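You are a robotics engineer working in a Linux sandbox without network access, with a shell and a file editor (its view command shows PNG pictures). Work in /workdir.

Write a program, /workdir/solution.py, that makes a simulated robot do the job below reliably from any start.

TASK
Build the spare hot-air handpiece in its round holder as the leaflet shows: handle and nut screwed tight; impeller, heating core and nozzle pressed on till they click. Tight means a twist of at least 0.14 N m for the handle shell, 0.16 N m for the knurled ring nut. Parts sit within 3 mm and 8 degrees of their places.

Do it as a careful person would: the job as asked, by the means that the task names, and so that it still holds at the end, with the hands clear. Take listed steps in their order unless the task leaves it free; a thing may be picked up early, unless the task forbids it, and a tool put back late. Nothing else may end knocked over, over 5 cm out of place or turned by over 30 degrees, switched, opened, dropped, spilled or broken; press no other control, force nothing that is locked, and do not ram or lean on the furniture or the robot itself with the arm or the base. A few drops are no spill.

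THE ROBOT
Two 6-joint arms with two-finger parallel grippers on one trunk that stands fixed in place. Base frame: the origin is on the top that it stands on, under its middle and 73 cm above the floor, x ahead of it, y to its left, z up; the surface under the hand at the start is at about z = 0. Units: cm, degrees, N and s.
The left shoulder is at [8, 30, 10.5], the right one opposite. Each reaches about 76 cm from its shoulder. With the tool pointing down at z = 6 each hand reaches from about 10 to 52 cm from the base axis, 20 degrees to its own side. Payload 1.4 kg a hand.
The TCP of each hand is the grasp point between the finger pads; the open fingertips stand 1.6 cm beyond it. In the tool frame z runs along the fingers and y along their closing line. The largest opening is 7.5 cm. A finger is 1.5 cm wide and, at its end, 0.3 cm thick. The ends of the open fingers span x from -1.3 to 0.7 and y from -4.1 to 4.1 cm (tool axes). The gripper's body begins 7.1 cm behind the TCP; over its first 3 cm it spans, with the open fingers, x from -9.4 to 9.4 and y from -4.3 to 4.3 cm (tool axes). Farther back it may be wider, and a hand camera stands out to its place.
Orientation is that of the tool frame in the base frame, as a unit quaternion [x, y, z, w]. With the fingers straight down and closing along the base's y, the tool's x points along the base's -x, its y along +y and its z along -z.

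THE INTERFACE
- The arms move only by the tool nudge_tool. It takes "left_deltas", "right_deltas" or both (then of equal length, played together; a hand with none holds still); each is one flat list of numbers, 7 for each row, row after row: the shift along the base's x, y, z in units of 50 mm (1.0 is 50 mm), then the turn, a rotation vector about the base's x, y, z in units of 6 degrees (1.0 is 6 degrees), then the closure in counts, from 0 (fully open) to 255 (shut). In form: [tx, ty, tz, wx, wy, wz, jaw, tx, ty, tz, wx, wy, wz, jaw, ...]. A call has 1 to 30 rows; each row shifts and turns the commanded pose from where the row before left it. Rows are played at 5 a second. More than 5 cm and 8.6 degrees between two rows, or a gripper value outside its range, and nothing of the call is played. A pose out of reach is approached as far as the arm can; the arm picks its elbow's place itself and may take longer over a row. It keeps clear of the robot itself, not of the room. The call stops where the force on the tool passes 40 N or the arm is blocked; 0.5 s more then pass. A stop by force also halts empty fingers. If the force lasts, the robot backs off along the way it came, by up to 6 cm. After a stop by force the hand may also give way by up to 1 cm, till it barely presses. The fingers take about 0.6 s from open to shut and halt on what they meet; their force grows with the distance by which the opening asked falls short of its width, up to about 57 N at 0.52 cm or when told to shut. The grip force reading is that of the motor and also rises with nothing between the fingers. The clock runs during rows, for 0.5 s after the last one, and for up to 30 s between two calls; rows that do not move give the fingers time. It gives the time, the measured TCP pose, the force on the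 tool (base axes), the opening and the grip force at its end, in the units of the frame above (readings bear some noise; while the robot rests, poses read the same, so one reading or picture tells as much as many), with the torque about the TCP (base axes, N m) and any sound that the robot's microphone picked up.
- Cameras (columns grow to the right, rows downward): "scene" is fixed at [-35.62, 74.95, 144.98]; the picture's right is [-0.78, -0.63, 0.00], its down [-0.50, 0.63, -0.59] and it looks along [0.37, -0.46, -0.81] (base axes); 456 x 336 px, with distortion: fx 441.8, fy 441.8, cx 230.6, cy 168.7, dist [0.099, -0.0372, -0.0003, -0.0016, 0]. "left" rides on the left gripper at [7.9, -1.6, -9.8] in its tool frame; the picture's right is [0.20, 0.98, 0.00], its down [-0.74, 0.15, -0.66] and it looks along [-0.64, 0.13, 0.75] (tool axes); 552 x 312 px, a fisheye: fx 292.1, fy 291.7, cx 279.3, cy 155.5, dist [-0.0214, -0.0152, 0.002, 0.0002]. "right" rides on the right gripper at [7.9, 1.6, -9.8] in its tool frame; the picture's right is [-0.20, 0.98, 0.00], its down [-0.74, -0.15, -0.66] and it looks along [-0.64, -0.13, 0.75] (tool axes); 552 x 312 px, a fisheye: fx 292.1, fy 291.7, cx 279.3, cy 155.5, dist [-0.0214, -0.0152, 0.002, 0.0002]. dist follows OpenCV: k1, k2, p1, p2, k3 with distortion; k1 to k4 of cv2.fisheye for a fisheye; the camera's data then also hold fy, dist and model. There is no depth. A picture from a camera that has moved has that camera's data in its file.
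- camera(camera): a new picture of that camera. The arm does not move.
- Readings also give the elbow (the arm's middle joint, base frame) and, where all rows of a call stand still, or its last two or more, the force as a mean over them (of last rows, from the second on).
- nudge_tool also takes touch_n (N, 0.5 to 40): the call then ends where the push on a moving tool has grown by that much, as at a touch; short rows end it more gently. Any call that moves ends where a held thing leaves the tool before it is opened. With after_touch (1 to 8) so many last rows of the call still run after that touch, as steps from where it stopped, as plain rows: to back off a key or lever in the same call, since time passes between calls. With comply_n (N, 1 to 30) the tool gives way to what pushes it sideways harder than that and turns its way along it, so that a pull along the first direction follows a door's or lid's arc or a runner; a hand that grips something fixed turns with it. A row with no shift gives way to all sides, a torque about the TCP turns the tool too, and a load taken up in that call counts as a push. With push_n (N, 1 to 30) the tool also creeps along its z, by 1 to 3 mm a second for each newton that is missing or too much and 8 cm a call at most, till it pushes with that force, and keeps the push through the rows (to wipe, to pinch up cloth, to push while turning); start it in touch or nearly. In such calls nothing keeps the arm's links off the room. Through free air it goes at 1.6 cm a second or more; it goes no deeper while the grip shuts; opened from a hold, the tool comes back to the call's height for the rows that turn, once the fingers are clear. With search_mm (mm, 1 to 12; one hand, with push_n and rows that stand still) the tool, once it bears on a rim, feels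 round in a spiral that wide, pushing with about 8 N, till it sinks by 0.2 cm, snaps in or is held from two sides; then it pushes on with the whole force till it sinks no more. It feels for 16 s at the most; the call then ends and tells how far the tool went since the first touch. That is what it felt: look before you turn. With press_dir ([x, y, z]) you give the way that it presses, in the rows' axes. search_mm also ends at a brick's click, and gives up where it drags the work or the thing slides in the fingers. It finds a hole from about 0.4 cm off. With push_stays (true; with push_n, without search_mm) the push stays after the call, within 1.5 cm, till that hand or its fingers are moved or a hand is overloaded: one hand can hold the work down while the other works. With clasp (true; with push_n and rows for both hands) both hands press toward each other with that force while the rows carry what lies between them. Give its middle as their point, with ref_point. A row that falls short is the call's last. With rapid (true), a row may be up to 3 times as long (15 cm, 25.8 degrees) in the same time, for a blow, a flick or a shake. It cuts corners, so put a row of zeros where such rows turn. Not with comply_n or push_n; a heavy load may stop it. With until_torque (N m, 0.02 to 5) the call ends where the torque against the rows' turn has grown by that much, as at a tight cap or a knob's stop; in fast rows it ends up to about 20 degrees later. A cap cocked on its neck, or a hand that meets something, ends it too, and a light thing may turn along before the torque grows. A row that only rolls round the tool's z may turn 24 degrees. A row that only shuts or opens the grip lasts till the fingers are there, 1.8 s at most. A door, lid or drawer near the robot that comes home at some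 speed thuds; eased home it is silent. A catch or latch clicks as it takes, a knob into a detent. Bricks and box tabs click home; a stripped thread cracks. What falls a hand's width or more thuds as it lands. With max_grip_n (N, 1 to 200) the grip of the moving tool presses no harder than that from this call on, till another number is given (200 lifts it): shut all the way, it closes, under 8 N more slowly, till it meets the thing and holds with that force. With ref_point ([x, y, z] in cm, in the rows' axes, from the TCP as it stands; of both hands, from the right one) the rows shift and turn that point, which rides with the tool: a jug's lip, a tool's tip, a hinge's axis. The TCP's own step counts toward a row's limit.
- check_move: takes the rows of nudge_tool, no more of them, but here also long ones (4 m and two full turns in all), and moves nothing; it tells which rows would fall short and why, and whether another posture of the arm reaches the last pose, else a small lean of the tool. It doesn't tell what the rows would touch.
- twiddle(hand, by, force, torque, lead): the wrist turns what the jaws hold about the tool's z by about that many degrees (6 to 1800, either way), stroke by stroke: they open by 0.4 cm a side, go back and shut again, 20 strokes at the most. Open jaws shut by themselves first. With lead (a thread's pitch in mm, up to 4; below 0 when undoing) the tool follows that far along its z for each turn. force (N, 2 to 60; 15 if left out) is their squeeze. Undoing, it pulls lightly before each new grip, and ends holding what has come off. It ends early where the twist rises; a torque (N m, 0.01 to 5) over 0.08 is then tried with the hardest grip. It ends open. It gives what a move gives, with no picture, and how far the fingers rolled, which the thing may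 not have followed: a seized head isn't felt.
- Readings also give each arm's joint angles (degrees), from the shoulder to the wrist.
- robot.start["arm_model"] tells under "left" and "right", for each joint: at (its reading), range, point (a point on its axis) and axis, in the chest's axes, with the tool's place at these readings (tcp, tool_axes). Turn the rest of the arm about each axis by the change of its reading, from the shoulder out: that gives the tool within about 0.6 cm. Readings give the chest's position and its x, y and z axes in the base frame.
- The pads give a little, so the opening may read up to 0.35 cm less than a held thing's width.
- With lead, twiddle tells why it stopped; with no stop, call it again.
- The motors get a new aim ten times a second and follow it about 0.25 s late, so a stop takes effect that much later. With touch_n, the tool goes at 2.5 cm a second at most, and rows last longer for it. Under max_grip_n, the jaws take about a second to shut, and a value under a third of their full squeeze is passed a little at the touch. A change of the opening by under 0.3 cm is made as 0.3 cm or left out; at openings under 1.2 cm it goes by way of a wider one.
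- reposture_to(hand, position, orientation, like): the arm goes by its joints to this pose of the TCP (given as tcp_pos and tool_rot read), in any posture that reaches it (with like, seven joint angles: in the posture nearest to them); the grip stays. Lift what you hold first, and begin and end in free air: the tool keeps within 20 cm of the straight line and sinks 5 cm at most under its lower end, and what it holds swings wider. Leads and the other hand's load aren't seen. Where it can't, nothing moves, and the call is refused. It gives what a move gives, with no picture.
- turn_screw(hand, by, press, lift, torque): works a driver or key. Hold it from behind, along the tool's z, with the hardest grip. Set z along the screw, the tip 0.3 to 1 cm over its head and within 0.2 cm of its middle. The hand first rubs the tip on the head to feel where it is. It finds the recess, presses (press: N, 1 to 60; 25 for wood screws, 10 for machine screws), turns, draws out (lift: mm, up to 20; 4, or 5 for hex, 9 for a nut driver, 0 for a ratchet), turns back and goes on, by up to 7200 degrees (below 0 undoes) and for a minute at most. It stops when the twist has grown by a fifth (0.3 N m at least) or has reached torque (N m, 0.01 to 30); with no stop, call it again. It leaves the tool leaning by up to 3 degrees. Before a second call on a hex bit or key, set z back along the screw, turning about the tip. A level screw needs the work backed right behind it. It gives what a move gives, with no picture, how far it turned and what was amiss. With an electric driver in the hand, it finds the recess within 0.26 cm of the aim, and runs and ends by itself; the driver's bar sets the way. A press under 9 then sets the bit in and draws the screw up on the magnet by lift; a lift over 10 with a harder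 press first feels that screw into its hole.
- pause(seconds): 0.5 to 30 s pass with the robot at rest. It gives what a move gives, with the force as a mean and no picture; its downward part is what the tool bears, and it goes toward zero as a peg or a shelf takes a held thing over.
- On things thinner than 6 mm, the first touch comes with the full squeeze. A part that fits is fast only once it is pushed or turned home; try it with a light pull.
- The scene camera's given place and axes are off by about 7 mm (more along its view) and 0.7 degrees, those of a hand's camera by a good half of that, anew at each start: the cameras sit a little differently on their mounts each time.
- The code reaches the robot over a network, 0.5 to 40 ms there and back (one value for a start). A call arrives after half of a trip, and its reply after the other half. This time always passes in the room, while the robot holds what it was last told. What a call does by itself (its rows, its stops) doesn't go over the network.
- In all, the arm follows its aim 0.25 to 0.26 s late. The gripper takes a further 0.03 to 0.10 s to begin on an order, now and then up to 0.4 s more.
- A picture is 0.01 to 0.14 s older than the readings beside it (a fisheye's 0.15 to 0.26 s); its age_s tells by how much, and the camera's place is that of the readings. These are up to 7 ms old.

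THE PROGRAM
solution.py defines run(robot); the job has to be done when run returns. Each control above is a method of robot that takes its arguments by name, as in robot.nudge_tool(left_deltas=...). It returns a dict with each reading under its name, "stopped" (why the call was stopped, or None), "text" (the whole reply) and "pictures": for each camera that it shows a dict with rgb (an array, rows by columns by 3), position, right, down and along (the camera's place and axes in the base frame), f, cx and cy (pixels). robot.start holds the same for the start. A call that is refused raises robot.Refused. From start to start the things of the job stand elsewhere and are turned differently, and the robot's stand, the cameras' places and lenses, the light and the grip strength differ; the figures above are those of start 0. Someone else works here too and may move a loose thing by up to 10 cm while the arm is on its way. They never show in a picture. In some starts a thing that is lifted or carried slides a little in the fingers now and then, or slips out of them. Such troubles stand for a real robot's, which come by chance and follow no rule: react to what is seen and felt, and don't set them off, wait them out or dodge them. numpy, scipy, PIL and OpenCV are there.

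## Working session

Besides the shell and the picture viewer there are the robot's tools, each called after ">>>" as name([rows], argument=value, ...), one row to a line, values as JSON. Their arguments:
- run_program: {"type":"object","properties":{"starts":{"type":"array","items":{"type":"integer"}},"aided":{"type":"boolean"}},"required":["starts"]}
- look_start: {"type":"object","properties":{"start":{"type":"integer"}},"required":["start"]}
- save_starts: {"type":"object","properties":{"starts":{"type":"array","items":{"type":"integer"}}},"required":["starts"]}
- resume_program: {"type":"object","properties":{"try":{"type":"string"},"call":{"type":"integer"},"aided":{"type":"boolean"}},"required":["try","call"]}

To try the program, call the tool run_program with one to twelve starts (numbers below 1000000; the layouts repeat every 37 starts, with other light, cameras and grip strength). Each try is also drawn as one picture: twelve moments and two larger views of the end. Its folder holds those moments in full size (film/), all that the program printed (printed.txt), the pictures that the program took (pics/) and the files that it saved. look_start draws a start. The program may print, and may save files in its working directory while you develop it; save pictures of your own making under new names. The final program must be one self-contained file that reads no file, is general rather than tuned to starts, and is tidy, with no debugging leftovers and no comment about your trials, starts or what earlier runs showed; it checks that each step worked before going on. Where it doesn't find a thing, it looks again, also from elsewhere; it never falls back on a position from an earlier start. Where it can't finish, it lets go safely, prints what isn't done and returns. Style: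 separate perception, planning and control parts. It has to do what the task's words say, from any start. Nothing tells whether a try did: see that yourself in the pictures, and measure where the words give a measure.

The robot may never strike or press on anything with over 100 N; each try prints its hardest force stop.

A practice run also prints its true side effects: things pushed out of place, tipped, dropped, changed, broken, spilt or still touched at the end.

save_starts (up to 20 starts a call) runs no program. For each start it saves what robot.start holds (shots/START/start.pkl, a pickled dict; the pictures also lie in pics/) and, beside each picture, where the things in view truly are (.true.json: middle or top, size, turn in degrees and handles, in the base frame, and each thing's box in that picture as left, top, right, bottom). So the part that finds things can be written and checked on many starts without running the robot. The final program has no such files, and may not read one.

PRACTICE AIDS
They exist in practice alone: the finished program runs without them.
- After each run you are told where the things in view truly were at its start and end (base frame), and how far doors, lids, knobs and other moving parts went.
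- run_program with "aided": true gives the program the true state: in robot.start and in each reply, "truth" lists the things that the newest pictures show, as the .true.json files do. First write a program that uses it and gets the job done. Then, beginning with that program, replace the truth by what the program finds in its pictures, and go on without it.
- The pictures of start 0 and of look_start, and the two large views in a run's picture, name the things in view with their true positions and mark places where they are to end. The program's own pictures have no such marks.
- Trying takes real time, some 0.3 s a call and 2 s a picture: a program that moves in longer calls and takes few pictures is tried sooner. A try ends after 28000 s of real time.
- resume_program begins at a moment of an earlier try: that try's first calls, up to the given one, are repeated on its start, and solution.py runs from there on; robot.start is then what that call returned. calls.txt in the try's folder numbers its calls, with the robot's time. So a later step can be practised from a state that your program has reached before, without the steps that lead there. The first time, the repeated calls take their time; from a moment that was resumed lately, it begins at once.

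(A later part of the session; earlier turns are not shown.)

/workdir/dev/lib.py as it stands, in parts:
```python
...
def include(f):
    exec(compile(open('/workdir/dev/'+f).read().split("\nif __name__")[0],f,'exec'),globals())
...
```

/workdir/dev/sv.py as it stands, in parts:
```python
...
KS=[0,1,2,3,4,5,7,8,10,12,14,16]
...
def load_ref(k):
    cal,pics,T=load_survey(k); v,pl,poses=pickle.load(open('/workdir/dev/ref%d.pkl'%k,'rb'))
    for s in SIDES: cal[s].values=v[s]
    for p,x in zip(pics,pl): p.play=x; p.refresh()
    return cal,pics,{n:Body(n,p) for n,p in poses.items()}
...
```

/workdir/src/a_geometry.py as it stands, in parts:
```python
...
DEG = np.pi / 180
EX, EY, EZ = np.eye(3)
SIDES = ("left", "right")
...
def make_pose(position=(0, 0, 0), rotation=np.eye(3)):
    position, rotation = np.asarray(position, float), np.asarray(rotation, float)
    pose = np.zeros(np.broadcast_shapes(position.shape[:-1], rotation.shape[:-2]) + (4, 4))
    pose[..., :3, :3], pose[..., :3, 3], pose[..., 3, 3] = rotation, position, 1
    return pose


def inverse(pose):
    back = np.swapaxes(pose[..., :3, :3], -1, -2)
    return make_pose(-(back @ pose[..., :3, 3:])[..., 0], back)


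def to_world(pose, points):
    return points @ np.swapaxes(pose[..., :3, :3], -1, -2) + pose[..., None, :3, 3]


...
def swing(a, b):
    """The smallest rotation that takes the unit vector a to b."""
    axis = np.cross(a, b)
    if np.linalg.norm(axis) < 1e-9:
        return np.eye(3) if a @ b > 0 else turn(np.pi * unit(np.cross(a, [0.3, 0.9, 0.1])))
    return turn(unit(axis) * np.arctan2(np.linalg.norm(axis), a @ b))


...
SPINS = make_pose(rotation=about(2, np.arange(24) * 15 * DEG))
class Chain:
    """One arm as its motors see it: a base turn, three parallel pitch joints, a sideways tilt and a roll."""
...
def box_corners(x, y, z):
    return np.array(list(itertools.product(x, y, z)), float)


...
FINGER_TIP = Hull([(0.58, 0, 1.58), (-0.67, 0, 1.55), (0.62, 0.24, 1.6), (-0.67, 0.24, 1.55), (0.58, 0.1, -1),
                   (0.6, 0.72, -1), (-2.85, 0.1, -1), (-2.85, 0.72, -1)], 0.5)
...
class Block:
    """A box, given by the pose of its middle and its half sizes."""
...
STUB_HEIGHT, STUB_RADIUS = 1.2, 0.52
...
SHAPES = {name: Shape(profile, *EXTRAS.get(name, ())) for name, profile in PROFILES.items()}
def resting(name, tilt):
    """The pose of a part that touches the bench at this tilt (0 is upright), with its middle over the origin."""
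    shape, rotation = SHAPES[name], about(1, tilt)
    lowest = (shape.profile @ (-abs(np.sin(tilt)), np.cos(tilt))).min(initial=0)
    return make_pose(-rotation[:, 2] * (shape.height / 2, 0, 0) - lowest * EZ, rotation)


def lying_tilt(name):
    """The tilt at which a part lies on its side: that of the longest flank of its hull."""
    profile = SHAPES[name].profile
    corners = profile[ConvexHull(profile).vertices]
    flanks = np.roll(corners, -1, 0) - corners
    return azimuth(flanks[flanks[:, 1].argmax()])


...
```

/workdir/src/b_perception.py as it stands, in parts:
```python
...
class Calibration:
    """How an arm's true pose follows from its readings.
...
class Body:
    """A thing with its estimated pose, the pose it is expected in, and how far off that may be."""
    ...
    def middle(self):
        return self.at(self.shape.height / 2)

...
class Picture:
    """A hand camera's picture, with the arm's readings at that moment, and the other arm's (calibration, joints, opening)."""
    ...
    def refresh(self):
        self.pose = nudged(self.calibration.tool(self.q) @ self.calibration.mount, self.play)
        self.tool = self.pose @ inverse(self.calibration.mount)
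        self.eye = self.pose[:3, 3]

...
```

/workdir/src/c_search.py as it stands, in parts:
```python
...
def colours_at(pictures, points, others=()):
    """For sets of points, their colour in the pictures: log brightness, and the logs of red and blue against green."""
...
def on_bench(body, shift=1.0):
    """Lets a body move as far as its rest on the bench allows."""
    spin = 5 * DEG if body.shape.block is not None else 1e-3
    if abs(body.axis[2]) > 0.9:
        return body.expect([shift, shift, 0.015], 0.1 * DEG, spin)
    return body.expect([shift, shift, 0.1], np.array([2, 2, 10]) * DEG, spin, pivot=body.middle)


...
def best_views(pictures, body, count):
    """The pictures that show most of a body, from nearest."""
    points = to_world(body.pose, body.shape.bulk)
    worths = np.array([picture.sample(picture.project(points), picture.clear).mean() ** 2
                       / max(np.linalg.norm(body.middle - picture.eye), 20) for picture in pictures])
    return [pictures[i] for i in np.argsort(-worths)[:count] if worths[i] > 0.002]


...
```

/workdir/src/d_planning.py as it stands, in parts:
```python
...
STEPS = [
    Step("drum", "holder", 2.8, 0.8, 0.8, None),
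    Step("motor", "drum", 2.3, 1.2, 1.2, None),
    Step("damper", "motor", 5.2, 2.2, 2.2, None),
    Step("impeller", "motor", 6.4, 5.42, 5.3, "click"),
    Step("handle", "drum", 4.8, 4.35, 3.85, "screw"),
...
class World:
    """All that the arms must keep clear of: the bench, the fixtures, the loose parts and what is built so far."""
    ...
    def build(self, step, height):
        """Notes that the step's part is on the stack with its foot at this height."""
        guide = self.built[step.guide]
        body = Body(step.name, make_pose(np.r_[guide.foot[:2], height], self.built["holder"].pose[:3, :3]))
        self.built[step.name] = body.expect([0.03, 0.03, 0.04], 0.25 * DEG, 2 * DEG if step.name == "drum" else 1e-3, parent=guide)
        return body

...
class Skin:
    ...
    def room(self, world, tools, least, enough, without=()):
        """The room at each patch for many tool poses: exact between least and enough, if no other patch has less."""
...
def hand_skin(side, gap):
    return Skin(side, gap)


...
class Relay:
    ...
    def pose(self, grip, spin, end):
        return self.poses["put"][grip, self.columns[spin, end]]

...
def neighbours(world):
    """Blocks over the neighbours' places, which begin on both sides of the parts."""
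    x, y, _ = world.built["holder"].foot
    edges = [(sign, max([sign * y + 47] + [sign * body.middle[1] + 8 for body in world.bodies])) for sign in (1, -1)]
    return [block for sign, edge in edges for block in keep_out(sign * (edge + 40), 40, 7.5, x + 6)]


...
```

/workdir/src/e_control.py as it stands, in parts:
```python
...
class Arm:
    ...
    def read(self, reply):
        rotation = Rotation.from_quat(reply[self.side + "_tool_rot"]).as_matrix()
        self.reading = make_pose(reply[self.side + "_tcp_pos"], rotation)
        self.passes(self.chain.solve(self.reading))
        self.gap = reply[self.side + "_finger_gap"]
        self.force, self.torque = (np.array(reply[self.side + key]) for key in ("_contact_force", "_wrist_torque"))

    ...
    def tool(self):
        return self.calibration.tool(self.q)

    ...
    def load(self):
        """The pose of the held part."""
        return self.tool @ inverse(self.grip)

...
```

```bash
cd /workdir; for k in 0 1 2 4 7; do echo == $k; grep -E "HEIGHT" runs/030_start$k/log.txt | head -5 | cut -c1-220; done; echo; grep -vE "slid|stroke|press" runs/030_start5/log.txt | head -14 | cut -c1-420
```

```text
== 0
130 t=194 w=229 HEIGHT drum z 0.76 tilt 0.7/0 err [-1.9  1.3 -0.4] yaw -0 | rel [ 0.3 -0.2] sup [0.56 0.57 0.42 0.55] play [0.2 0.3] exp 0.80 worth 0.39
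168 t=234 w=252 HEIGHT motor z 1.16 tilt 0.8/1 err [  1.8   5.8 -45.4] | rel [0.1 0.1] sup [0.13 0.23 0.12 0.1 ] play [0.4 0.3] exp 1.20 worth -0.27
175 t=249 w=262 HEIGHT motor z 2.52 tilt 0.3/18 err [-38.  -52.9 -51.8] | rel [0.1 0.1] sup [0.1  0.14 0.01 0.05 0.06 0.07] play [0.1 0.6 0.1] exp 1.20 worth -0.14
== 1
127 t=184 w=221 HEIGHT drum z 0.79 tilt 0.2/0 err [-7.5  2.7 -0.1] yaw 1 | rel [-0.2 -0.3] sup [0.45 0.55 0.66 0.66] play [0.2 0.2] exp 0.80 worth 0.49
171 t=229 w=246 HEIGHT motor z 0.80 tilt 0.2/2 err [ -2.   -3.6 -47. ] | rel [-0.1  0.2] sup [0.12 0.09 0.16 0.23] play [0.1 0.1] exp 1.20 worth -0.16
178 t=245 w=256 HEIGHT motor z 1.05 tilt 0.3/10 err [-86.   17.1 -56.5] | rel [-0.   0.1] sup [0.11 0.13 0.07 0.08 0.1  0.06] play [0.1 0.3 0.3] exp 1.20 worth -0.02
== 2
134 t=195 w=226 HEIGHT drum z 0.78 tilt 0.4/0 err [ 4.4 -1.9 -0.2] yaw 0 | rel [-0.   0.4] sup [0.48 0.64 0.58 0.54] play [0.2 0.3] exp 0.80 worth 0.42
181 t=248 w=254 HEIGHT motor z 1.19 tilt 0.5/0 err [ 4.7 -1.8 -0.1] | rel [-0.1 -0.1] sup [0.59 0.49 0.51 0.54] play [0.1 0.3] exp 1.20 worth 0.24
188 t=268 w=264 HEIGHT motor z 1.17 tilt 0.3/0 err [ 4.4 -1.7 -0.3] | rel [-0.   0.1] sup [0.64 0.55 0.65 0.59 0.67 0.53] play [0.5 0.4 0.3] exp 1.20 worth 0.26
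231 t=312 w=289 HEIGHT damper z 2.18 tilt 0.5/0 err [ 4.3 -1.6 -0.2] | rel [-0.2 -0.3] sup [0.57 0.64 0.64 0.4 ] play [0.1 0.3] exp 2.20 worth 0.59
284 t=368 w=324 HEIGHT impeller z 5.36 tilt 0.6/0 err [ 4.2 -1.7  0.6] | rel [0.  0.1] sup [0.83 0.13 0.57 0.74] play [0.1 0.3] exp 5.30 worth 0.57
== 4
117 t=179 w=207 HEIGHT drum z 0.77 tilt 0.5/0 err [-3.9 -0.6 -0.3] yaw -1 | rel [ 0.6 -0.1] sup [0.47 0.61 0.55 0.51] play [0.1 0.5] exp 0.80 worth 0.43
157 t=225 w=234 HEIGHT motor z 1.12 tilt 0.5/0 err [  3.3  -1.8 -46.8] | rel [-0.1 -0.1] sup [0.19 0.18 0.04 0.08] play [0.2 0.7] exp 1.20 worth -0.22
164 t=240 w=244 HEIGHT motor z 0.81 tilt 0.6/74 err [  2.  -64.4 -31.9] | rel [ 0.1 -0. ] sup [0.11 0.17 0.19 0.14 0.2  0.17] play [0.3 0.4 0.3] exp 1.20 worth -0.10
== 7
118 t=183 w=217 HEIGHT drum z 0.79 tilt 0.5/0 err [-11.1   3.5  -0.1] yaw -1 | rel [-0.4  0.2] sup [0.56 0.7  0.61 0.63] play [0.3 0.3] exp 0.80 worth 0.46
157 t=230 w=243 HEIGHT motor z 1.08 tilt 0.4/0 err [ -7.6   1.7 -48.2] | rel [0.  0.1] sup [0.15 0.12 0.21 0.14] play [0.2 0.3] exp 1.20 worth -0.11
164 t=248 w=252 HEIGHT motor z 1.04 tilt 0.2/90 err [-83.6  78.8  24.4] | rel [ 0.1 -0.2] sup [0.1  0.16 0.06 0.06 0.12 0.09] play [0.2 0.5 0.3] exp 1.20 worth -0.05
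213 t=310 w=288 HEIGHT motor z 0.83 tilt 0.5/0 err [-11.5   4.3   0.3] | rel [0.1 0.2] sup [0.49 0.18 0.57 0.16] play [0.3 0.3] exp 1.20 worth 0.36
220 t=329 w=297 HEIGHT motor z 0.88 tilt 0.1/0 err [-11.7   4.    0.8] | rel [0.1 0.3] sup [0.58 0.15 0.67 0.17 0.55 0.1 ] play [0.2 0.3 0.2] exp 1.20 worth 0.51

74 t=90 w=186 survey holder [31.77  4.42 -0.03] missing [] furniture 7
    insulator z 0.01 tilt 0.1/0 err [-8.8  5.   0.1] | impeller z -0.02 tilt 0.0/0 err [-13.3   5.1  -0.2] | trim z 0.01 tilt 0.1/0 err [-10.3   3.9   0.1] | guard z 0.01 tilt 0.1/0 err [-13.3   2.    0.1] | sleeve z 0.02 tilt 0.2/0 err [-16.1   5.3   0.2] | mica z -0.01 tilt 0.1/0 err [-10.1   5.8  -0.1] | barrel z 0.01 tilt 0.0/0 err [-7.7  2.7  0.1] | nut z 0.02 tilt 0.1/0 err [-9.5  2.9 -0.3] | damper z 0.00 tilt
81 t=138 w=201 found drum z -0.03 tilt 0.0/0 err [-17.    7.7  -0.3] yaw 94 [56.53 30.33  1.97]
81 t=138 w=201 PLAN drum cost 2.6 left early 0.3 skew 0 from [57. 30.  2.] tool [ 0.34 -0.05 -0.94] -> [ 0.29  0.17 -0.94] to [32.  4.  1.]
84 t=144 w=204 take drum z -0.03 tilt 0.1/0 err [-15.9   9.3  -0.3] yaw 95 moved [ 1.1  1.6 -0.   0.   0.   1.1] worth 0.43
96 t=156 w=208 gripped 5.33 5.28 [ 0.4  0.8  2.5 -0.1 -0.2 -0.3]
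   [call 98 t=160] {} STOP | stopped in row 7 (left hand): the held thing left the tool; the commanded pose is now the measured one
98 t=160 w=210 SETBACK the drum slipped out of the left hand @ ['put_on', 'bring', 'travel', 'follow', 'play']
106 t=171 w=217 found drum z 2.60 tilt 89.5/90 err [-21.5   1.9  -5.8] yaw 1 [50.15 29.69  2.62]
183 t=268 w=278 SETBACK the drum was not found @ ['put_on']
255 t=364 w=344 SETBACK the drum was not found @ ['put_on']
327 t=461 w=393 SETBACK the drum was not found @ ['put_on']
399 t=556 w=440 SETBACK the drum was not found @ ['put_on']
471 t=652 w=488 SETBACK the drum was not found @ ['put_on']
```

```bash
cd /workdir; grep -E "HEIGHT|take|SETBACK|TRUTH|PLAN|call|done|STROKES|PRESS|gone|found" runs/030_start2/log.txt | cut -c1-200 | grep -v done | head -90
```

```text
81 t=139 w=193 found drum z 0.00 tilt 0.0/0 err [ 4.7 -1.7  0. ] yaw 1 [45.25 27.3   2.  ]
81 t=139 w=193 PLAN drum cost 2.1 left early 0.3 skew 0 from [45. 27.  2.] tool [-0.  0. -1.] -> [ 0.  0. -1.] to [33. 24.  1.]
84 t=147 w=196 take drum z 0.00 tilt 0.1/0 err [ 3.2 -1.3  0. ] yaw 0 moved [-1.6  0.4  0.  -0.1  0.  -1. ] worth 0.58
134 t=195 w=226 HEIGHT drum z 0.78 tilt 0.4/0 err [ 4.4 -1.9 -0.2] yaw 0 | rel [-0.   0.4] sup [0.48 0.64 0.58 0.54] play [0.2 0.3] exp 0.80 worth 0.42
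134 t=195 w=226 PLAN motor cost 3.2 left early 0.6 skew 0 from [43. 35.  3.] tool [ 0.17 -0.   -0.98] -> [ 0.12  0.12 -0.98] to [33. 24.  1.]
138 t=204 w=230 take motor z -0.00 tilt 0.1/0 err [ 5.6 -0.9 -0. ] moved [ 0.4 -0.   0.   0.  -0.   0. ] worth 0.56
181 t=248 w=254 HEIGHT motor z 1.19 tilt 0.5/0 err [ 4.7 -1.8 -0.1] | rel [-0.1 -0.1] sup [0.59 0.49 0.51 0.54] play [0.1 0.3] exp 1.20 worth 0.24
188 t=268 w=264 HEIGHT motor z 1.17 tilt 0.3/0 err [ 4.4 -1.7 -0.3] | rel [-0.   0.1] sup [0.64 0.55 0.65 0.59 0.67 0.53] play [0.5 0.4 0.3] exp 1.20 worth 0.26
188 t=268 w=265 PLAN damper cost 4.9 left early 1.5 skew 0 from [35. 45.  1.] tool [ 0.15  0.09 -0.98] -> [ 0.17 -0.04 -0.98] to [33. 24.  2.]
191 t=273 w=267 take damper z -0.01 tilt 0.2/0 err [ 5.3 -0.8 -0.1] moved [ 0.2  0.7  0.   0.  -0.   0. ] worth 0.48
231 t=312 w=289 HEIGHT damper z 2.18 tilt 0.5/0 err [ 4.3 -1.6 -0.2] | rel [-0.2 -0.3] sup [0.57 0.64 0.64 0.4 ] play [0.1 0.3] exp 2.20 worth 0.59
231 t=312 w=289 PLAN impeller cost 3.5 left early 0.0 skew 0 from [37. 32.  1.] tool [ 0.17  0.   -0.98] -> [ 0.17 -0.04 -0.98] to [33. 24.  5.]
235 t=319 w=292 take impeller z -0.01 tilt 0.1/0 err [ 4.9 -0.8 -0.1] moved [ 0.2  0.8  0.   0.  -0.   0. ] worth 0.75
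   [call 279 t=364] {}  | heard: snap
284 t=368 w=324 HEIGHT impeller z 5.36 tilt 0.6/0 err [ 4.2 -1.7  0.6] | rel [0.  0.1] sup [0.83 0.13 0.57 0.74] play [0.1 0.3] exp 5.30 worth 0.57
284 t=368 w=326 PLAN handle cost 1.8 left early 0.0 skew 0 from [25. 47.  2.] tool [ 0.25 -0.3  -0.92] -> [ 0.98 -0.   -0.17] to [33. 24.  4.]
288 t=379 w=330 take handle z 3.53 tilt 100.7/98 err [4.8 7.  0.1] moved [-0.4  9.   3.7 -3.4 -0.  -0.5] worth 0.56
288 t=379 w=330 SETBACK the handle has shifted @ ['put_on', 'take']
288 t=379 w=334 PLAN handle cost 2.4 left early 0.0 skew 0 from [25. 48.  2.] tool [ 0.25 -0.35 -0.9 ] -> [ 0.98 -0.   -0.17] to [33. 24.  4.]
291 t=383 w=336 take handle z 3.74 tilt 102.6/98 err [5.4 7.1 0.2] moved [ 0.2  0.6  2.1 -1.9 -0.  -0.4] worth 0.64
303 t=393 TRUTH-MOVED handle [24.6, 47.1, 2.3] -> [25.0, 46.8, 2.4] tilt 98 98 last seen call 302
334 t=428 w=361 HEIGHT handle z 4.29 tilt 1.1/0 err [ 4.8 -2.6 -0.6] | rel [ 0.2 -0.3] sup [ 0.51 -1.    0.6   0.39] play [0.3 0.3] exp 4.35 worth 0.51
334 t=428 w=361 STROKES 3.06 left 9 [ 0.24  0.24 -0.94]
338 t=438 w=365 take handle z 4.36 tilt 0.2/0 err [ 4.3 -1.8  0.1] moved [0. 0. 0. 0. 0. 0.] worth 0.00
417 t=589 w=428 HEIGHT handle z 3.71 tilt 0.2/0 err [ 4.3 -2.3 -1.4] | rel [0.1 0.3] sup [ 0.61 -1.    0.49  0.7 ] play [0.2 0.1] exp 3.85 worth 0.44
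417 t=589 w=428 PLAN sleeve cost 0.6 left early 0.0 skew 0 from [42. 56.  3.] tool [ 0.56  0.32 -0.77] -> [ 0.62 -0.17 -0.77] to [33. 24.  8.]
421 t=599 w=431 take sleeve z 0.00 tilt 0.1/0 err [ 5.7 -0.2  0. ] moved [ 0.2  0.7 -0.   0.   0.   0. ] worth 0.54
467 t=646 w=455 HEIGHT sleeve z 8.55 tilt 0.3/0 err [ 3.8 -1.4  1.5] | rel [-0.1 -0.2] sup [0.65 0.51 0.67 0.44] play [0.2 0.3] exp 8.42 worth 0.64
467 t=646 w=455 PLAN trim cost 3.6 left early 0.0 skew 0 from [14. 49.  1.] tool [-0.    0.5  -0.87] -> [ 0.48 -0.13 -0.87] to [33. 24. 13.]
471 t=656 w=458 take trim z -0.00 tilt 0.0/0 err [ 3.4  0.5 -0. ] moved [-1.  1. -0. -0.  0.  0.] worth 0.38
511 t=701 w=482 HEIGHT trim z 13.55 tilt 1.2/0 err [ 3.7 -1.3  1.5] | rel [ 0.2 -0.2] sup [0.69 0.55 0.63 0.43] play [0.2 0.3] exp 13.42 worth 0.52
511 t=701 w=483 PLAN core cost 10.2 left early 0.0 skew 0 from [30. 36.  1.] tool [-0.21  0.11 -0.97] -> [ 0.95 -0.26 -0.17] to [33. 24. 16.]
515 t=711 w=486 take core z 1.02 tilt 93.0/94 err [ 3.9 -1.  -0.4] moved [-0.9  0.4 -0.3 -0.2 -0.5  0.2] worth 0.75
546 t=744 w=506 HEIGHT core z 16.19 tilt 0.8/0 err [ 4.6 -1.6 -0.1] | rel [0.3 0.2] sup [0.72 0.61 0.77 0.45] play [0.5 0.2] exp 16.20 worth 0.67
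546 t=744 w=506 PRESS 4.14 left [ 0.43 -0.25 -0.87]
550 t=751 w=509 take core z 16.24 tilt 0.3/0 err [ 2.7 -1.4  0.4] moved [0. 0. 0. 0. 0. 0.] worth 0.00
   [call 561 t=765] {}  | heard: snap
564 t=769 w=521 PLAN mica cost 1.7 left early 0.0 skew 0 from [21. 18.  2.] tool [ 0.17 -0.62 -0.77] -> [ 0.62 -0.17 -0.77] to [33. 24. 17.]
567 t=773 w=522 take mica z -0.01 tilt 0.0/0 err [ 5.2 -3.5 -0.1] moved [ 0.8 -1.6 -0.  -0.  -0.   0. ] worth 0.72
608 t=816 w=548 HEIGHT mica z 17.11 tilt 0.4/0 err [ 3.7 -1.7  1.1] | rel [-0.1  0. ] sup [0.8  0.6  0.74 0.64] play [0.1 0.3] exp 17.05 worth 0.75
608 t=816 w=549 PLAN barrel cost 2.3 left early 0.0 skew 0 from [ 8. 12.  4.] tool [-0.46 -0.46 -0.76] -> [ 0.62 -0.17 -0.77] to [33. 24. 16.]
612 t=826 w=552 take barrel z -0.00 tilt 0.2/0 err [ 3.2 -3.1 -0. ] moved [-0.1 -1.5  0.  -0.1 -0.1  0. ] worth 0.62
647 t=865 w=578 HEIGHT barrel z 16.06 tilt 0.1/0 err [ 4.7 -1.3  0.6] | rel [-0.3 -0. ] sup [ 0.72 -1.    0.67 -1.  ] play [0.1 0.3] exp 16.05 worth 0.66
647 t=865 w=578 PLAN insulator cost 6.9 left early 0.0 skew 0 from [21. 23.  0.] tool [ 0.13 -0.48 -0.87] -> [ 0.5   0.   -0.87] to [33. 24. 16.]
651 t=874 w=581 take insulator z 0.02 tilt 0.1/0 err [ 5.2 -2.9  0.2] moved [ 1.1 -1.   0.  -0.  -0.  -0. ] worth 0.39
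687 t=913 w=605 HEIGHT insulator z 16.37 tilt 1.1/0 err [ 3.8 -1.5  0.7] | rel [-0.1  0.2] sup [0.73 0.74 0.64 0.72] play [0.2 0.3] exp 16.30 worth 0.49
687 t=913 w=606 PLAN nut cost 0.6 left early 0.0 skew 0 from [29. -3.  1.] tool [ 0.17 -0.62 -0.77] -> [ 0.62 -0.17 -0.77] to [33. 24. 15.]
691 t=922 w=609 take nut z 0.00 tilt 0.0/0 err [ 4.8 -2.7 -0.5] moved [ 0.8 -0.8  0.  -0.   0.   0. ] worth 0.46
740 t=972 w=641 HEIGHT nut z 15.44 tilt 0.3/0 err [ 4.6 -1.6 -0.1] | rel [-0.1  0.2] sup [0.5  0.63 0.61 0.57] play [0.2 0.3] exp 15.45 worth 0.47
740 t=972 w=642 STROKES 4.26 right 7 [-0.24  0.91 -0.34]
744 t=979 w=644 take nut z 15.50 tilt 0.3/0 err [ 3.8 -1.2  0.5] moved [0. 0. 0. 0. 0. 0.] worth 0.00
873 t=1180 w=782 HEIGHT nut z 15.04 tilt 0.5/0 err [ 4.5 -1.7  0.9] | rel [0.3 0.2] sup [0.53 0.79 0.59 0.6 ] play [0.4 0.3] exp 14.97 worth 0.49
873 t=1180 w=783 PLAN guard cost 1.7 left early 0.0 skew 0 from [16.  9.  2.] tool [-0.13 -0.48 -0.87] -> [ 0.48 -0.13 -0.87] to [33. 24. 18.]
878 t=1196 w=789 take guard z 0.01 tilt 0.1/0 err [ 4.9 -3.3  0.1] moved [ 0.5 -1.3  0.   0.1 -0.   0. ] worth 0.57
914 t=1238 w=818 HEIGHT guard z 17.75 tilt 0.1/0 err [ 4.4 -0.9  0.5] | rel [-0.3 -0.4] sup [0.71 0.5  0.52 0.63] play [0.1 0.3] exp 17.68 worth 0.54
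914 t=1238 w=819 PLAN nozzle cost 19.3 right early None skew 0 from [37. 11.  1.] tool [ 0.64  0.24 -0.73] -> [-0.56  0.32 -0.77] to [21.  1.  1.]
918 t=1245 w=822 take nozzle z 1.83 tilt 113.1/115 err [12.3 -1.9  0.1] moved [ 8.  -0.3  0.5  0.4  0.2 -1.1] worth 0.53
918 t=1245 w=822 SETBACK the nozzle has shifted @ ['put_on', 'take']
918 t=1245 w=823 PLAN nozzle cost 19.3 right early None skew 0 from [38. 11.  1.] tool [ 0.64  0.23 -0.73] -> [-0.56  0.32 -0.77] to [21.  1.  1.]
921 t=1249 w=825 take nozzle z 1.86 tilt 112.8/115 err [14.6 -3.7  0.5] moved [ 2.4 -2.1  0.3  0.2  0.4 -0.7] worth 0.46
935 t=1268 w=834 PLAN nozzle cost 8.4 left early 0.0 skew 0 from [22.  1.  2.] tool [ 0.32 -0.56 -0.77] -> [ 0.64  0.   -0.77] to [33. 24. 23.]
939 t=1276 w=837 take nozzle z -0.00 tilt 0.0/0 err [ 4.1 -0.3 -0.5] moved [ 6.5 -2.4 -0.  -0.   0.  -0. ] worth 0.52
   [call 983 t=1323] {}  | heard: snap
988 t=1327 w=884 HEIGHT nozzle z 22.21 tilt 0.9/2 err [ 4.1 -1.4 -0.4] | rel [-0.1 -0.1] sup [0.61 0.77 0.59 0.49] play [0.2 0.3] exp 22.27 worth 0.58
```

```bash
cd /workdir; grep -A9 "PLAN motor" runs/030_start0/log.txt | head -12 | cut -c1-200;  grep "PLAN motor" runs/030_start[147]/log.txt | cut -c1-200 | awk 'NR<=1 || /start4/ && !a++ || /start7/ && !b++'; python - <<'E'
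import cv2,glob,numpy as np
g=lambda p:cv2.imread(sorted(glob.glob(p))[0])
r1=g('runs/030_start0/v0168_HEIG*'); 
r2=np.hstack([cv2.resize(g(p),(360,360)) for p in ('runs/030_start2/v0288_take*','runs/030_start2/v0918_take*','runs/030_start5/v0084_take*','runs/030_start2/v0084_take*')])
r3=g('runs/030_start5/v0081_found*'); r3=np.pad(r3,((0,0),(0,1440-r3.shape[1]),(0,0)))
cv2.imwrite('view/a.png',np.vstack([r1,r2,r3]))
E
```

```text
130 t=194 w=230 PLAN motor cost 3.0 right early 0.6 skew 0 from [29.  1.  3.] tool [ 0.12  0.12 -0.98] -> [ 0.12  0.12 -0.98] to [33. -6.  1.]
134 t=202 w=233 take motor z 0.00 tilt 0.1/0 err [-1.4  1.   0. ] moved [ 1.7  0.3  0.  -0.  -0.   0. ] worth 0.42
139 t=209 w=236 gripped 2.31 2.40 [-0.3  0.6 -1.3  0.1  0.2  0. ]
144 t=216 w=241 slid [ 1.3 -0.1 -3.  -0.1  1.   0. ]
144 t=216 w=241 measure motor z 6.14 tilt 0.8/1 err [-2.4  1.3  0.4] | rel [2.7 2.6] sup [0.58 0.46 0.7  0.56] play [0.1 0.9]
152 t=221 w=245 slid [-0.7 -0.1  0.5  0.1 -2.1 -0. ]
152 t=221 w=245 measure motor z 2.42 tilt 1.8/1 err [-3.2  0.9 -0.8] | rel [-0.3  0.1] sup [0.63 0.39 0.46 0.49] play [0.4 0.4]
163 t=230 w=250    down 1.68 [ 0.29 -0.29] 1.33 [-1.4 -0.9 -0.9]
168 t=234 w=252 HEIGHT motor z 1.16 tilt 0.8/1 err [  1.8   5.8 -45.4] | rel [0.1 0.1] sup [0.13 0.23 0.12 0.1 ] play [0.4 0.3] exp 1.20 worth -0.27
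175 t=249 w=262 HEIGHT motor z 2.52 tilt 0.3/18 err [-38.  -52.9 -51.8] | rel [0.1 0.1] sup [0.1  0.14 0.01 0.05 0.06 0.07] play [0.1 0.6 0.1] exp 1.20 worth -0.14
--
253 t=348 w=347 PLAN motor cost 3.1 right early 0.6 skew 0 from [ 17. -45.   3.] tool [ 0.05 -0.17 -0.98] -> [ 0.17  0.05 -0.98] to [33. -6.  1.]
runs/030_start1/log.txt:127 t=184 w=222 PLAN motor cost 3.0 left early 0.6 skew 0 from [19. 19.  3.] tool [ 0.17 -0.04 -0.98] -> [ 0.12 -0.12 -0.98] to [32.  4.  1.]
runs/030_start4/log.txt:117 t=179 w=207 PLAN motor cost 3.0 left early 0.6 skew 0 from [27. 48.  3.] tool [ 0.12  0.12 -0.98] -> [ 0.18 -0.   -0.98] to [33. 34.  1.]
runs/030_start7/log.txt:118 t=183 w=218 PLAN motor cost 3.0 left early 0.6 skew 0 from [14. 50.  3.] tool [ 0.05  0.17 -0.98] -> [ 0.17 -0.04 -0.98] to [32. 24.  1.]
```

View /workdir/view/a.png

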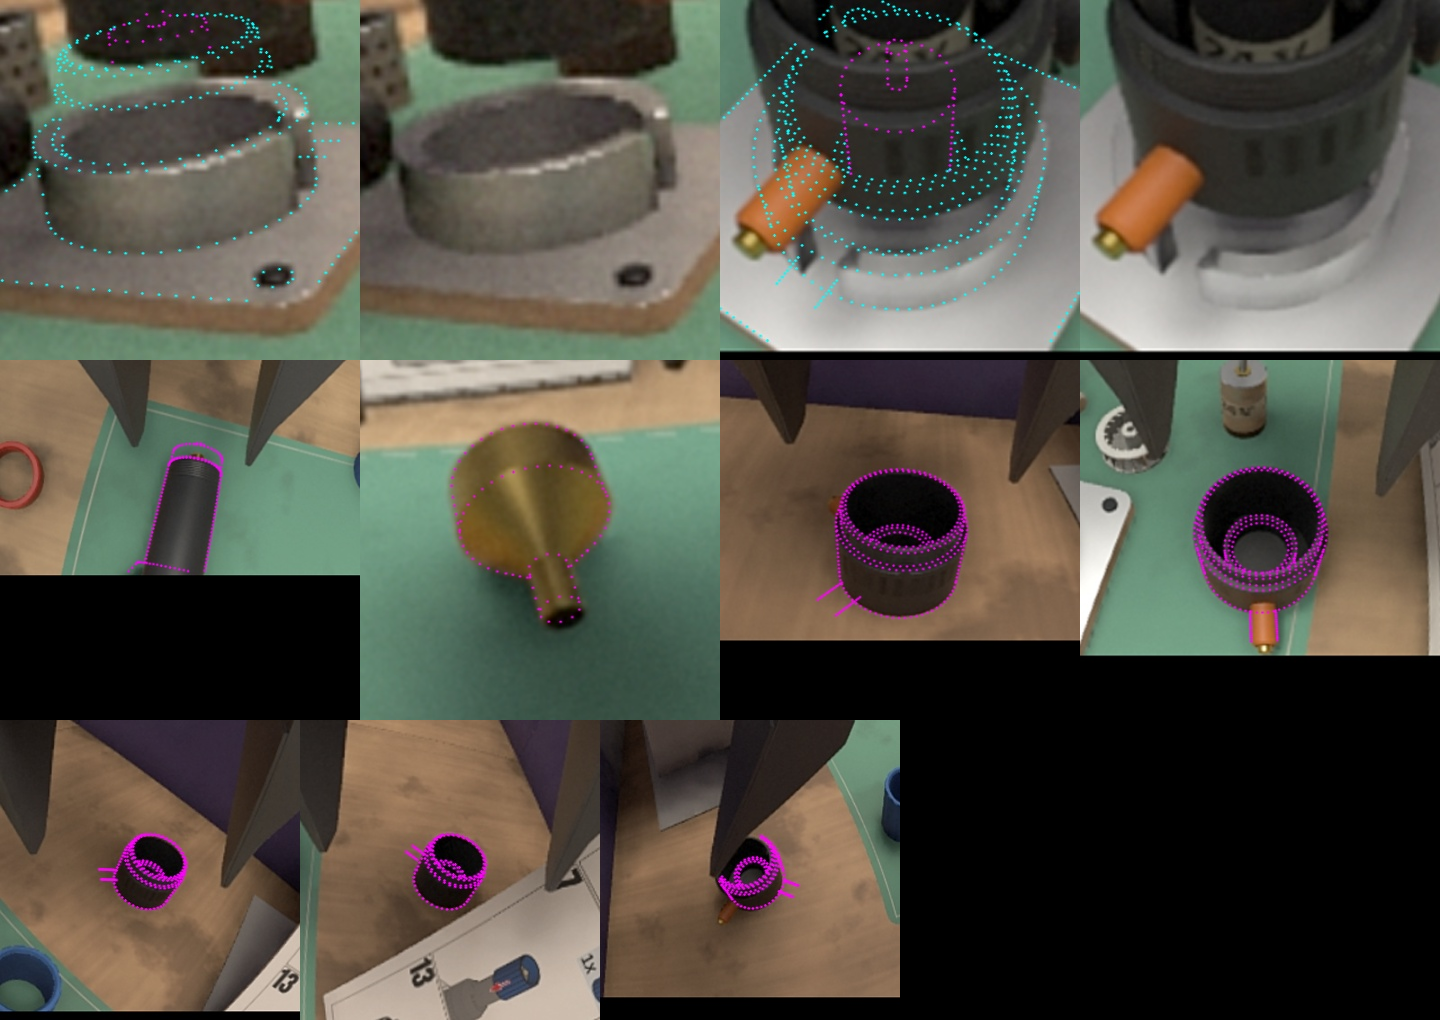

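```bash
cd /workdir; export OMP_NUM_THREADS=1 OPENBLAS_NUM_THREADS=1; grep -E "stroke" runs/030_start2/log.txt | cut -c1-110; grep -B6 "slipped" runs/030_start4/log.txt | cut -c1-170; cat >> dev/sv.py <<'E'
def load_snap(f):
    st=pickle.load(open(sorted(glob.glob(f))[0],'rb'))
    cal={s:Calibration(Chain(st['model'][s],np.array([0,0,st['chest'][2]])),s) for s in SIDES}
    for s in SIDES: cal[s].values=st['arms'][s][0]
    pics=[]
    for d in st.get('pics',[]):
        p=Picture.__new__(Picture); p.calibration=cal[d['side']]; p.gap=d['gap']; p.other_arm=(cal[SIDES[d['side']=='left']],*d['other']); p.rgb=cv2.imdecode(d['rgb'],1)
        p.smooth=cv2.GaussianBlur(p.rgb.astype(np.float32),(0,0),0.6); p.focal,p.centre,p.lens,p.q,p.play=d['focal'],d['centre'],d['lens'],d['q'],d['play']; p.refresh(); pics.append(p)
    W=World(); W.loose={n:on_bench(Body(n,p),0.2) for n,p in st['loose'].items()}
    for n,p in st['built'].items():
        if n=='holder': W.built[n]=on_bench(Body(n,p))
        else: W.build([s for s in STEPS if s.name==n][0],p[2,3]).pose=p
    W.fixtures=[Block(p,h) for p,h in st['fix']]+neighbours(W)
    return st,cal,pics,W
E
cat > dev/t12.py <<'E'
exec(open('/workdir/dev/lib.py').read()); include('sv.py')
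print({n:(round(lying_tilt(n)/DEG,1),round(Body(n,resting(n,lying_tilt(n))).middle[2],2)) for n in SHAPES})
for k in (0,1,4,7,2):
    st,cal,pics,W=load_snap('runs/030_start%d/s*_meas_motor.pkl'%k)
    s=[s for s in SIDES if st['arms'][s][3]][0]; grip=st['arms'][s][4]; tool=pics[0].tool
    P=tool@inverse(grip); P=make_pose(W.built['drum'].foot+EZ*(1.7-0.8),swing(P[:3,2],EZ)@P[:3,:3]); T=P@grip
    sk=hand_skin(s,3.3); print(k,'tips z',to_world(T,FINGER_TIP.corners[:2])[:,2],'room',sk.room(W,T[None],-1,1,[]).min())
for k in KS:
    cal,pics,B=load_ref(k); b=B['drum']; stub=box_corners(np.linspace(3,4.1,5),(-.2,.2),STUB_HEIGHT+np.array([-.2,.2]))
    poses=b.pose@SPINS; C=colours_at(best_views(pics,b,10),to_world(poses,stub),[Body('drum',b.pose)])
    print(k,C[0],C[12],C[6])
E
python dev/t12.py
```

```text
343 t=448 w=367    stroke [ 0.01  0.03 -0.01] [ 0.   0.1 -0.1] 4.56 11.73
351 t=463 w=373    stroke [-0.01 -0.06  0.04] [-1.6 -0.1  1.5] 3.32 11.66
358 t=477 w=379    stroke [-0.02  0.06  0.06] [ 0.2 -0.3  3.1] 3.29 11.80
368 t=494 w=386    stroke [ 0.03 -0.01  0.05] [-1.1 -0.1  0.3] 3.25 11.80
374 t=507 w=393    stroke [ 0.08 -0.02  0.01] [-0.9 -1.  -0.2] 3.32 11.66
381 t=522 w=399    stroke [0.04 0.03 0.06] [-0.2 -0.2  0.9] 3.29 11.56
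389 t=537 w=406    stroke [0.09 0.01 0.03] [-0.6  0.9  1.1] 3.29 11.46
396 t=552 w=411    stroke [-0.03  0.03  0.03] [ 0.9 -1.2  0.6] 3.29 11.61
404 t=567 w=418    stroke [ 0.   -0.06  0.46] [-1.  -0.2  0.2] 3.32 11.42
411 t=581 w=424    stroke [0.05 0.01 0.39] [ 0.5 -3.1  2.2] 2.88 11.82
751 t=989 w=647    stroke [0.01 0.   0.  ] [ 0.2 -1.9 -0.3] 5.39 17.02
756 t=1000 w=657    stroke [0.02 0.08 0.04] [-0.4 -1.4  1.4] 4.22 17.06
763 t=1012 w=666    stroke [ 0.01 -0.01  0.04] [-0.1 -2.9  1. ] 4.22 16.92
775 t=1028 w=677    stroke [ 0.1  -0.07  0.  ] [-1.4 -3.  -0.1] 4.22 16.94
782 t=1041 w=687    stroke [ 0.05 -0.05  0.06] [ 0.3 -1.8  0.6] 4.22 16.26
790 t=1055 w=696    stroke [ 0.09 -0.01  0.02] [ 0.7 -2.3  0.2] 4.22 16.77
797 t=1067 w=705    stroke [0.06 0.03 0.06] [-0.5 -2.7 -0.4] 4.25 16.46
807 t=1082 w=714    stroke [0.06 0.04 0.03] [-0.4 -2.1 -0.5] 4.22 16.67
820 t=1099 w=725    stroke [0.12 0.01 0.06] [-0.2 -1.5 -0.1] 4.25 16.61
832 t=1115 w=737    stroke [0.12 0.03 0.05] [ 0.8 -2.6  0.2] 4.22 16.65
838 t=1127 w=746    stroke [0.05 0.   0.04] [-0.6 -2.2  0.7] 4.22 16.72
849 t=1142 w=756    stroke [0.06 0.07 0.03] [ 0.5 -1.3  0.2] 4.25 16.83
860 t=1158 w=766    stroke [ 0.07 -0.01  0.3 ] [ 1.  -2.4  1.6] 4.19 16.79
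867 t=1171 w=775    stroke [0.   0.   0.41] [ 0.8 -2.9  1.1] 3.97 16.72
670 t=850 w=587 PLAN motor cost inf None
670 t=850 w=587 ASIDE motor inf
670 t=850 w=588 ASIDE nozzle 8.42
673 t=856 w=590 take nozzle z 1.98 tilt 115.8/115 err [-2.1  1.9  0.7] moved [ 1.   4.5 -0.1 -0.6  0.4  2.8] worth 0.47
685 t=868 w=594 gripped 2.98 3.12 [-0.4  0.7  0.3  0.1 -0.   0.1]
   [call 687 t=870] {} STOP | stopped in row 1 (right hand): the held thing left the tool; the commanded pose is now the measured one
687 t=870 w=595 SETBACK the nozzle slipped out of the right hand @ ['put_on', 'clear_round', 'shift_aside', 'set_down', 'travel', 'follow', 'play']
{'holder': (np.float64(90.0), np.float64(3.38)), 'drum': (np.float64(90.0), np.float64(2.64)), 'motor': (np.float64(90.0), np.float64(1.19)), 'damper': (np.float64(90.0), np.float64(2.1)), 'impeller': (np.float64(90.0), np.float64(1.95)), 'handle': (np.float64(97.8), np.float64(2.38)), 'sleeve': (np.float64(90.0), np.float64(2.11)), 'trim': (np.float64(90.0), np.float64(2.2)), 'core': (np.float64(93.3), np.float64(0.88)), 'mica': (np.float64(90.0), np.float64(1.0)), 'barrel': (np.float64(92.7), np.float64(1.45)), 'insulator': (np.float64(90.0), np.float64(1.62)), 'nut': (np.float64(89.8), np.float64(2.14)), 'guard': (np.float64(90.0), np.float64(1.68)), 'nozzle': (np.float64(116.5), np.float64(1.16))}
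0 tips z [3.82 4.09] room 0.0
1 tips z [4.12 4.39] room 0.11999999731779099
4 tips z [4.03 4.3 ] room 0.11999999731779099
7 tips z [4.03 4.3 ] room 0.12006208815138548
2 tips z [4.16 4.44] room 0.1599999964237213
0 [ 4.33  0.67 -0.68] [ 4.46  0.3  -0.35] [ 4.47  0.3  -0.36]
1 [ 4.44  0.61 -0.65] [ 4.51 -0.35 -0.24] [ 4.66 -0.34 -0.24]
2 [ 4.38  0.57 -0.58] [ 4.51 -0.38 -0.23] [ 4.61  0.22 -0.3 ]
3 [ 4.48  0.63 -0.6 ] [ 4.53 -0.33 -0.21] [ 4.58 -0.34 -0.21]
4 [ 4.3   0.66 -0.66] [ 4.59  0.25 -0.29] [ 4.63  0.25 -0.31]
5 [ 4.08  0.65 -0.64] [ 4.06  0.29 -0.32] [ 4.1   0.32 -0.35]
7 [ 4.48  0.57 -0.55] [ 4.77  0.19 -0.25] [ 4.03  0.19 -0.22]
8 [ 4.49  0.6  -0.6 ] [ 4.58 -0.34 -0.24] [ 4.43 -0.35 -0.23]
10 [ 4.55  0.61 -0.62] [ 4.32  0.24 -0.3 ] [ 4.85  0.22 -0.29]
12 [ 4.59  0.58 -0.54] [ 4.84 -0.36 -0.19] [ 4.61 -0.34 -0.19]
14 [ 4.65  0.62 -0.57] [ 5.04  0.23 -0.28] [ 4.72  0.24 -0.27]
16 [ 4.59  0.51 -0.44] [ 4.81 -0.41 -0.14] [ 4.61 -0.35 -0.14]
```

```bash
cd /workdir; grep -E "TRUTH" runs/030_start*/log.txt | grep -vE "MOVED (motor|drum)" | cut -c9-170 | head -20; grep -h "\[call" runs/030_start*/log.txt | sed 's/.*\] //' | cut -c1-140 | sed 's/row [0-9]*/row N/' | sort | uniq -c | sort -rn | head -20; grep -h " slid" runs/030_start2/log.txt | cut -c1-80 | awk '{printf "%s | ", $0} END {print ""}' | sed 's/ w=[0-9]* slid//g; s/  */ /g'
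```

```text
_start2/log.txt:303 t=393 TRUTH-MOVED handle [24.6, 47.1, 2.3] -> [25.0, 46.8, 2.4] tilt 98 98 last seen call 302
_start4/log.txt:870 t=1090 TRUTH-MOVED nozzle [29.8, 7.9, 1.1] -> [30.2, 7.6, 1.1] tilt 115 115 last seen call 869
      4 {}  | right hand out of reach, approached as far as the arm can: row N (row 1: the arm can't take that pose from this posture; short by 0.0 
      3 {}  | heard: snap
      2 {}  | heard: thud
      1 {} STOP | stopped in row N (right hand): the held thing left the tool; the commanded pose is now the measured one
      1 {} STOP | stopped in row N (left hand): the held thing left the tool; the commanded pose is now the measured one
99 t=167 [ 0.1 0.1 -0.9 -0.2 1.4 -0.2] | 106 t=172 [-0.3 -0.1 0.2 0. -0.2 0.2] | 121 t=183 [-0.4 0.1 0.7 -0.3 0.5 0.2] | 155 t=228 [ 0.7 0.1 -1. 0.1 1.8 -0. ] | 168 t=237 [-1.4 0.4 0.8 -0.6 -2.9 0.1] | 205 t=291 [-0.2 0. -1. -0.2 0.1 0. ] | 215 t=298 [-0.2 0. 0.5 0. 0.2 -0. ] | 247 t=335 [-2.1 0.1 -0. -0.1 -0.8 0. ] | 259 t=343 [-0.2 0. 0.3 0.2 -0.1 -0. ] | 308 t=407 [10.8 0. 8.4 -0. -4.6 0. ] | 318 t=414 [ 0.4 -0.1 -0. 0. -0.1 -0.1] | 438 t=620 [ 0.2 0.1 -1.9 0. 0.4 -0. ] | 447 t=626 [ 0.6 -0. -1.2 0. 3.3 -0. ] | 488 t=678 [-0.7 -0. -1.8 0.2 0.7 -0.1] | 497 t=685 [-0.1 -0.1 0.4 0.5 -0.3 -0.3] | 525 t=727 [-0.1 -0.1 -3.3 0. 1.7 -0. ] | 529 t=729 [-0.4 -0. 0.5 0. 0.3 -0.3] | 577 t=789 [ 0.9 -0.1 -2.5 0.1 5.1 -0.1] | 590 t=798 [-0.5 0. 0.6 0.1 -0.5 -0.1] | 622 t=843 [ 0.6 0. -2.3 0. 1.3 -0. ] | 628 t=847 [-0.5 0.1 0.7 -0.1 -2.3 0. ] | 662 t=891 [-0.3 -0. 0.2 -0.2 -1.5 0.1] | 672 t=897 [ 0. -0. -0.2 0. 0.2 0. ] | 706 t=942 [-0.2 -0.1 -1. 0. 0.1 -0. ] | 718 t=950 [ 0.2 -0.1 -0.2 0.1 0.1 -0. ] | 888 t=1213 [-0.8 0.1 -0.4 -0.2 0.5 0.1] | 900 t=1222 [ 0.1 0.1 -0.1 -0. -0. 0. ] | 929 t=1261 [ 2.4 -0.4 -6.2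 0.6 -2.6 1.8] | 952 t=1295 [-2.5 -0.2 1.3 0.1 -1.5 -0.1] | 964 t=1303 [-1. -0.2 0.1 0.2 -2.4 -0.2] | 
```

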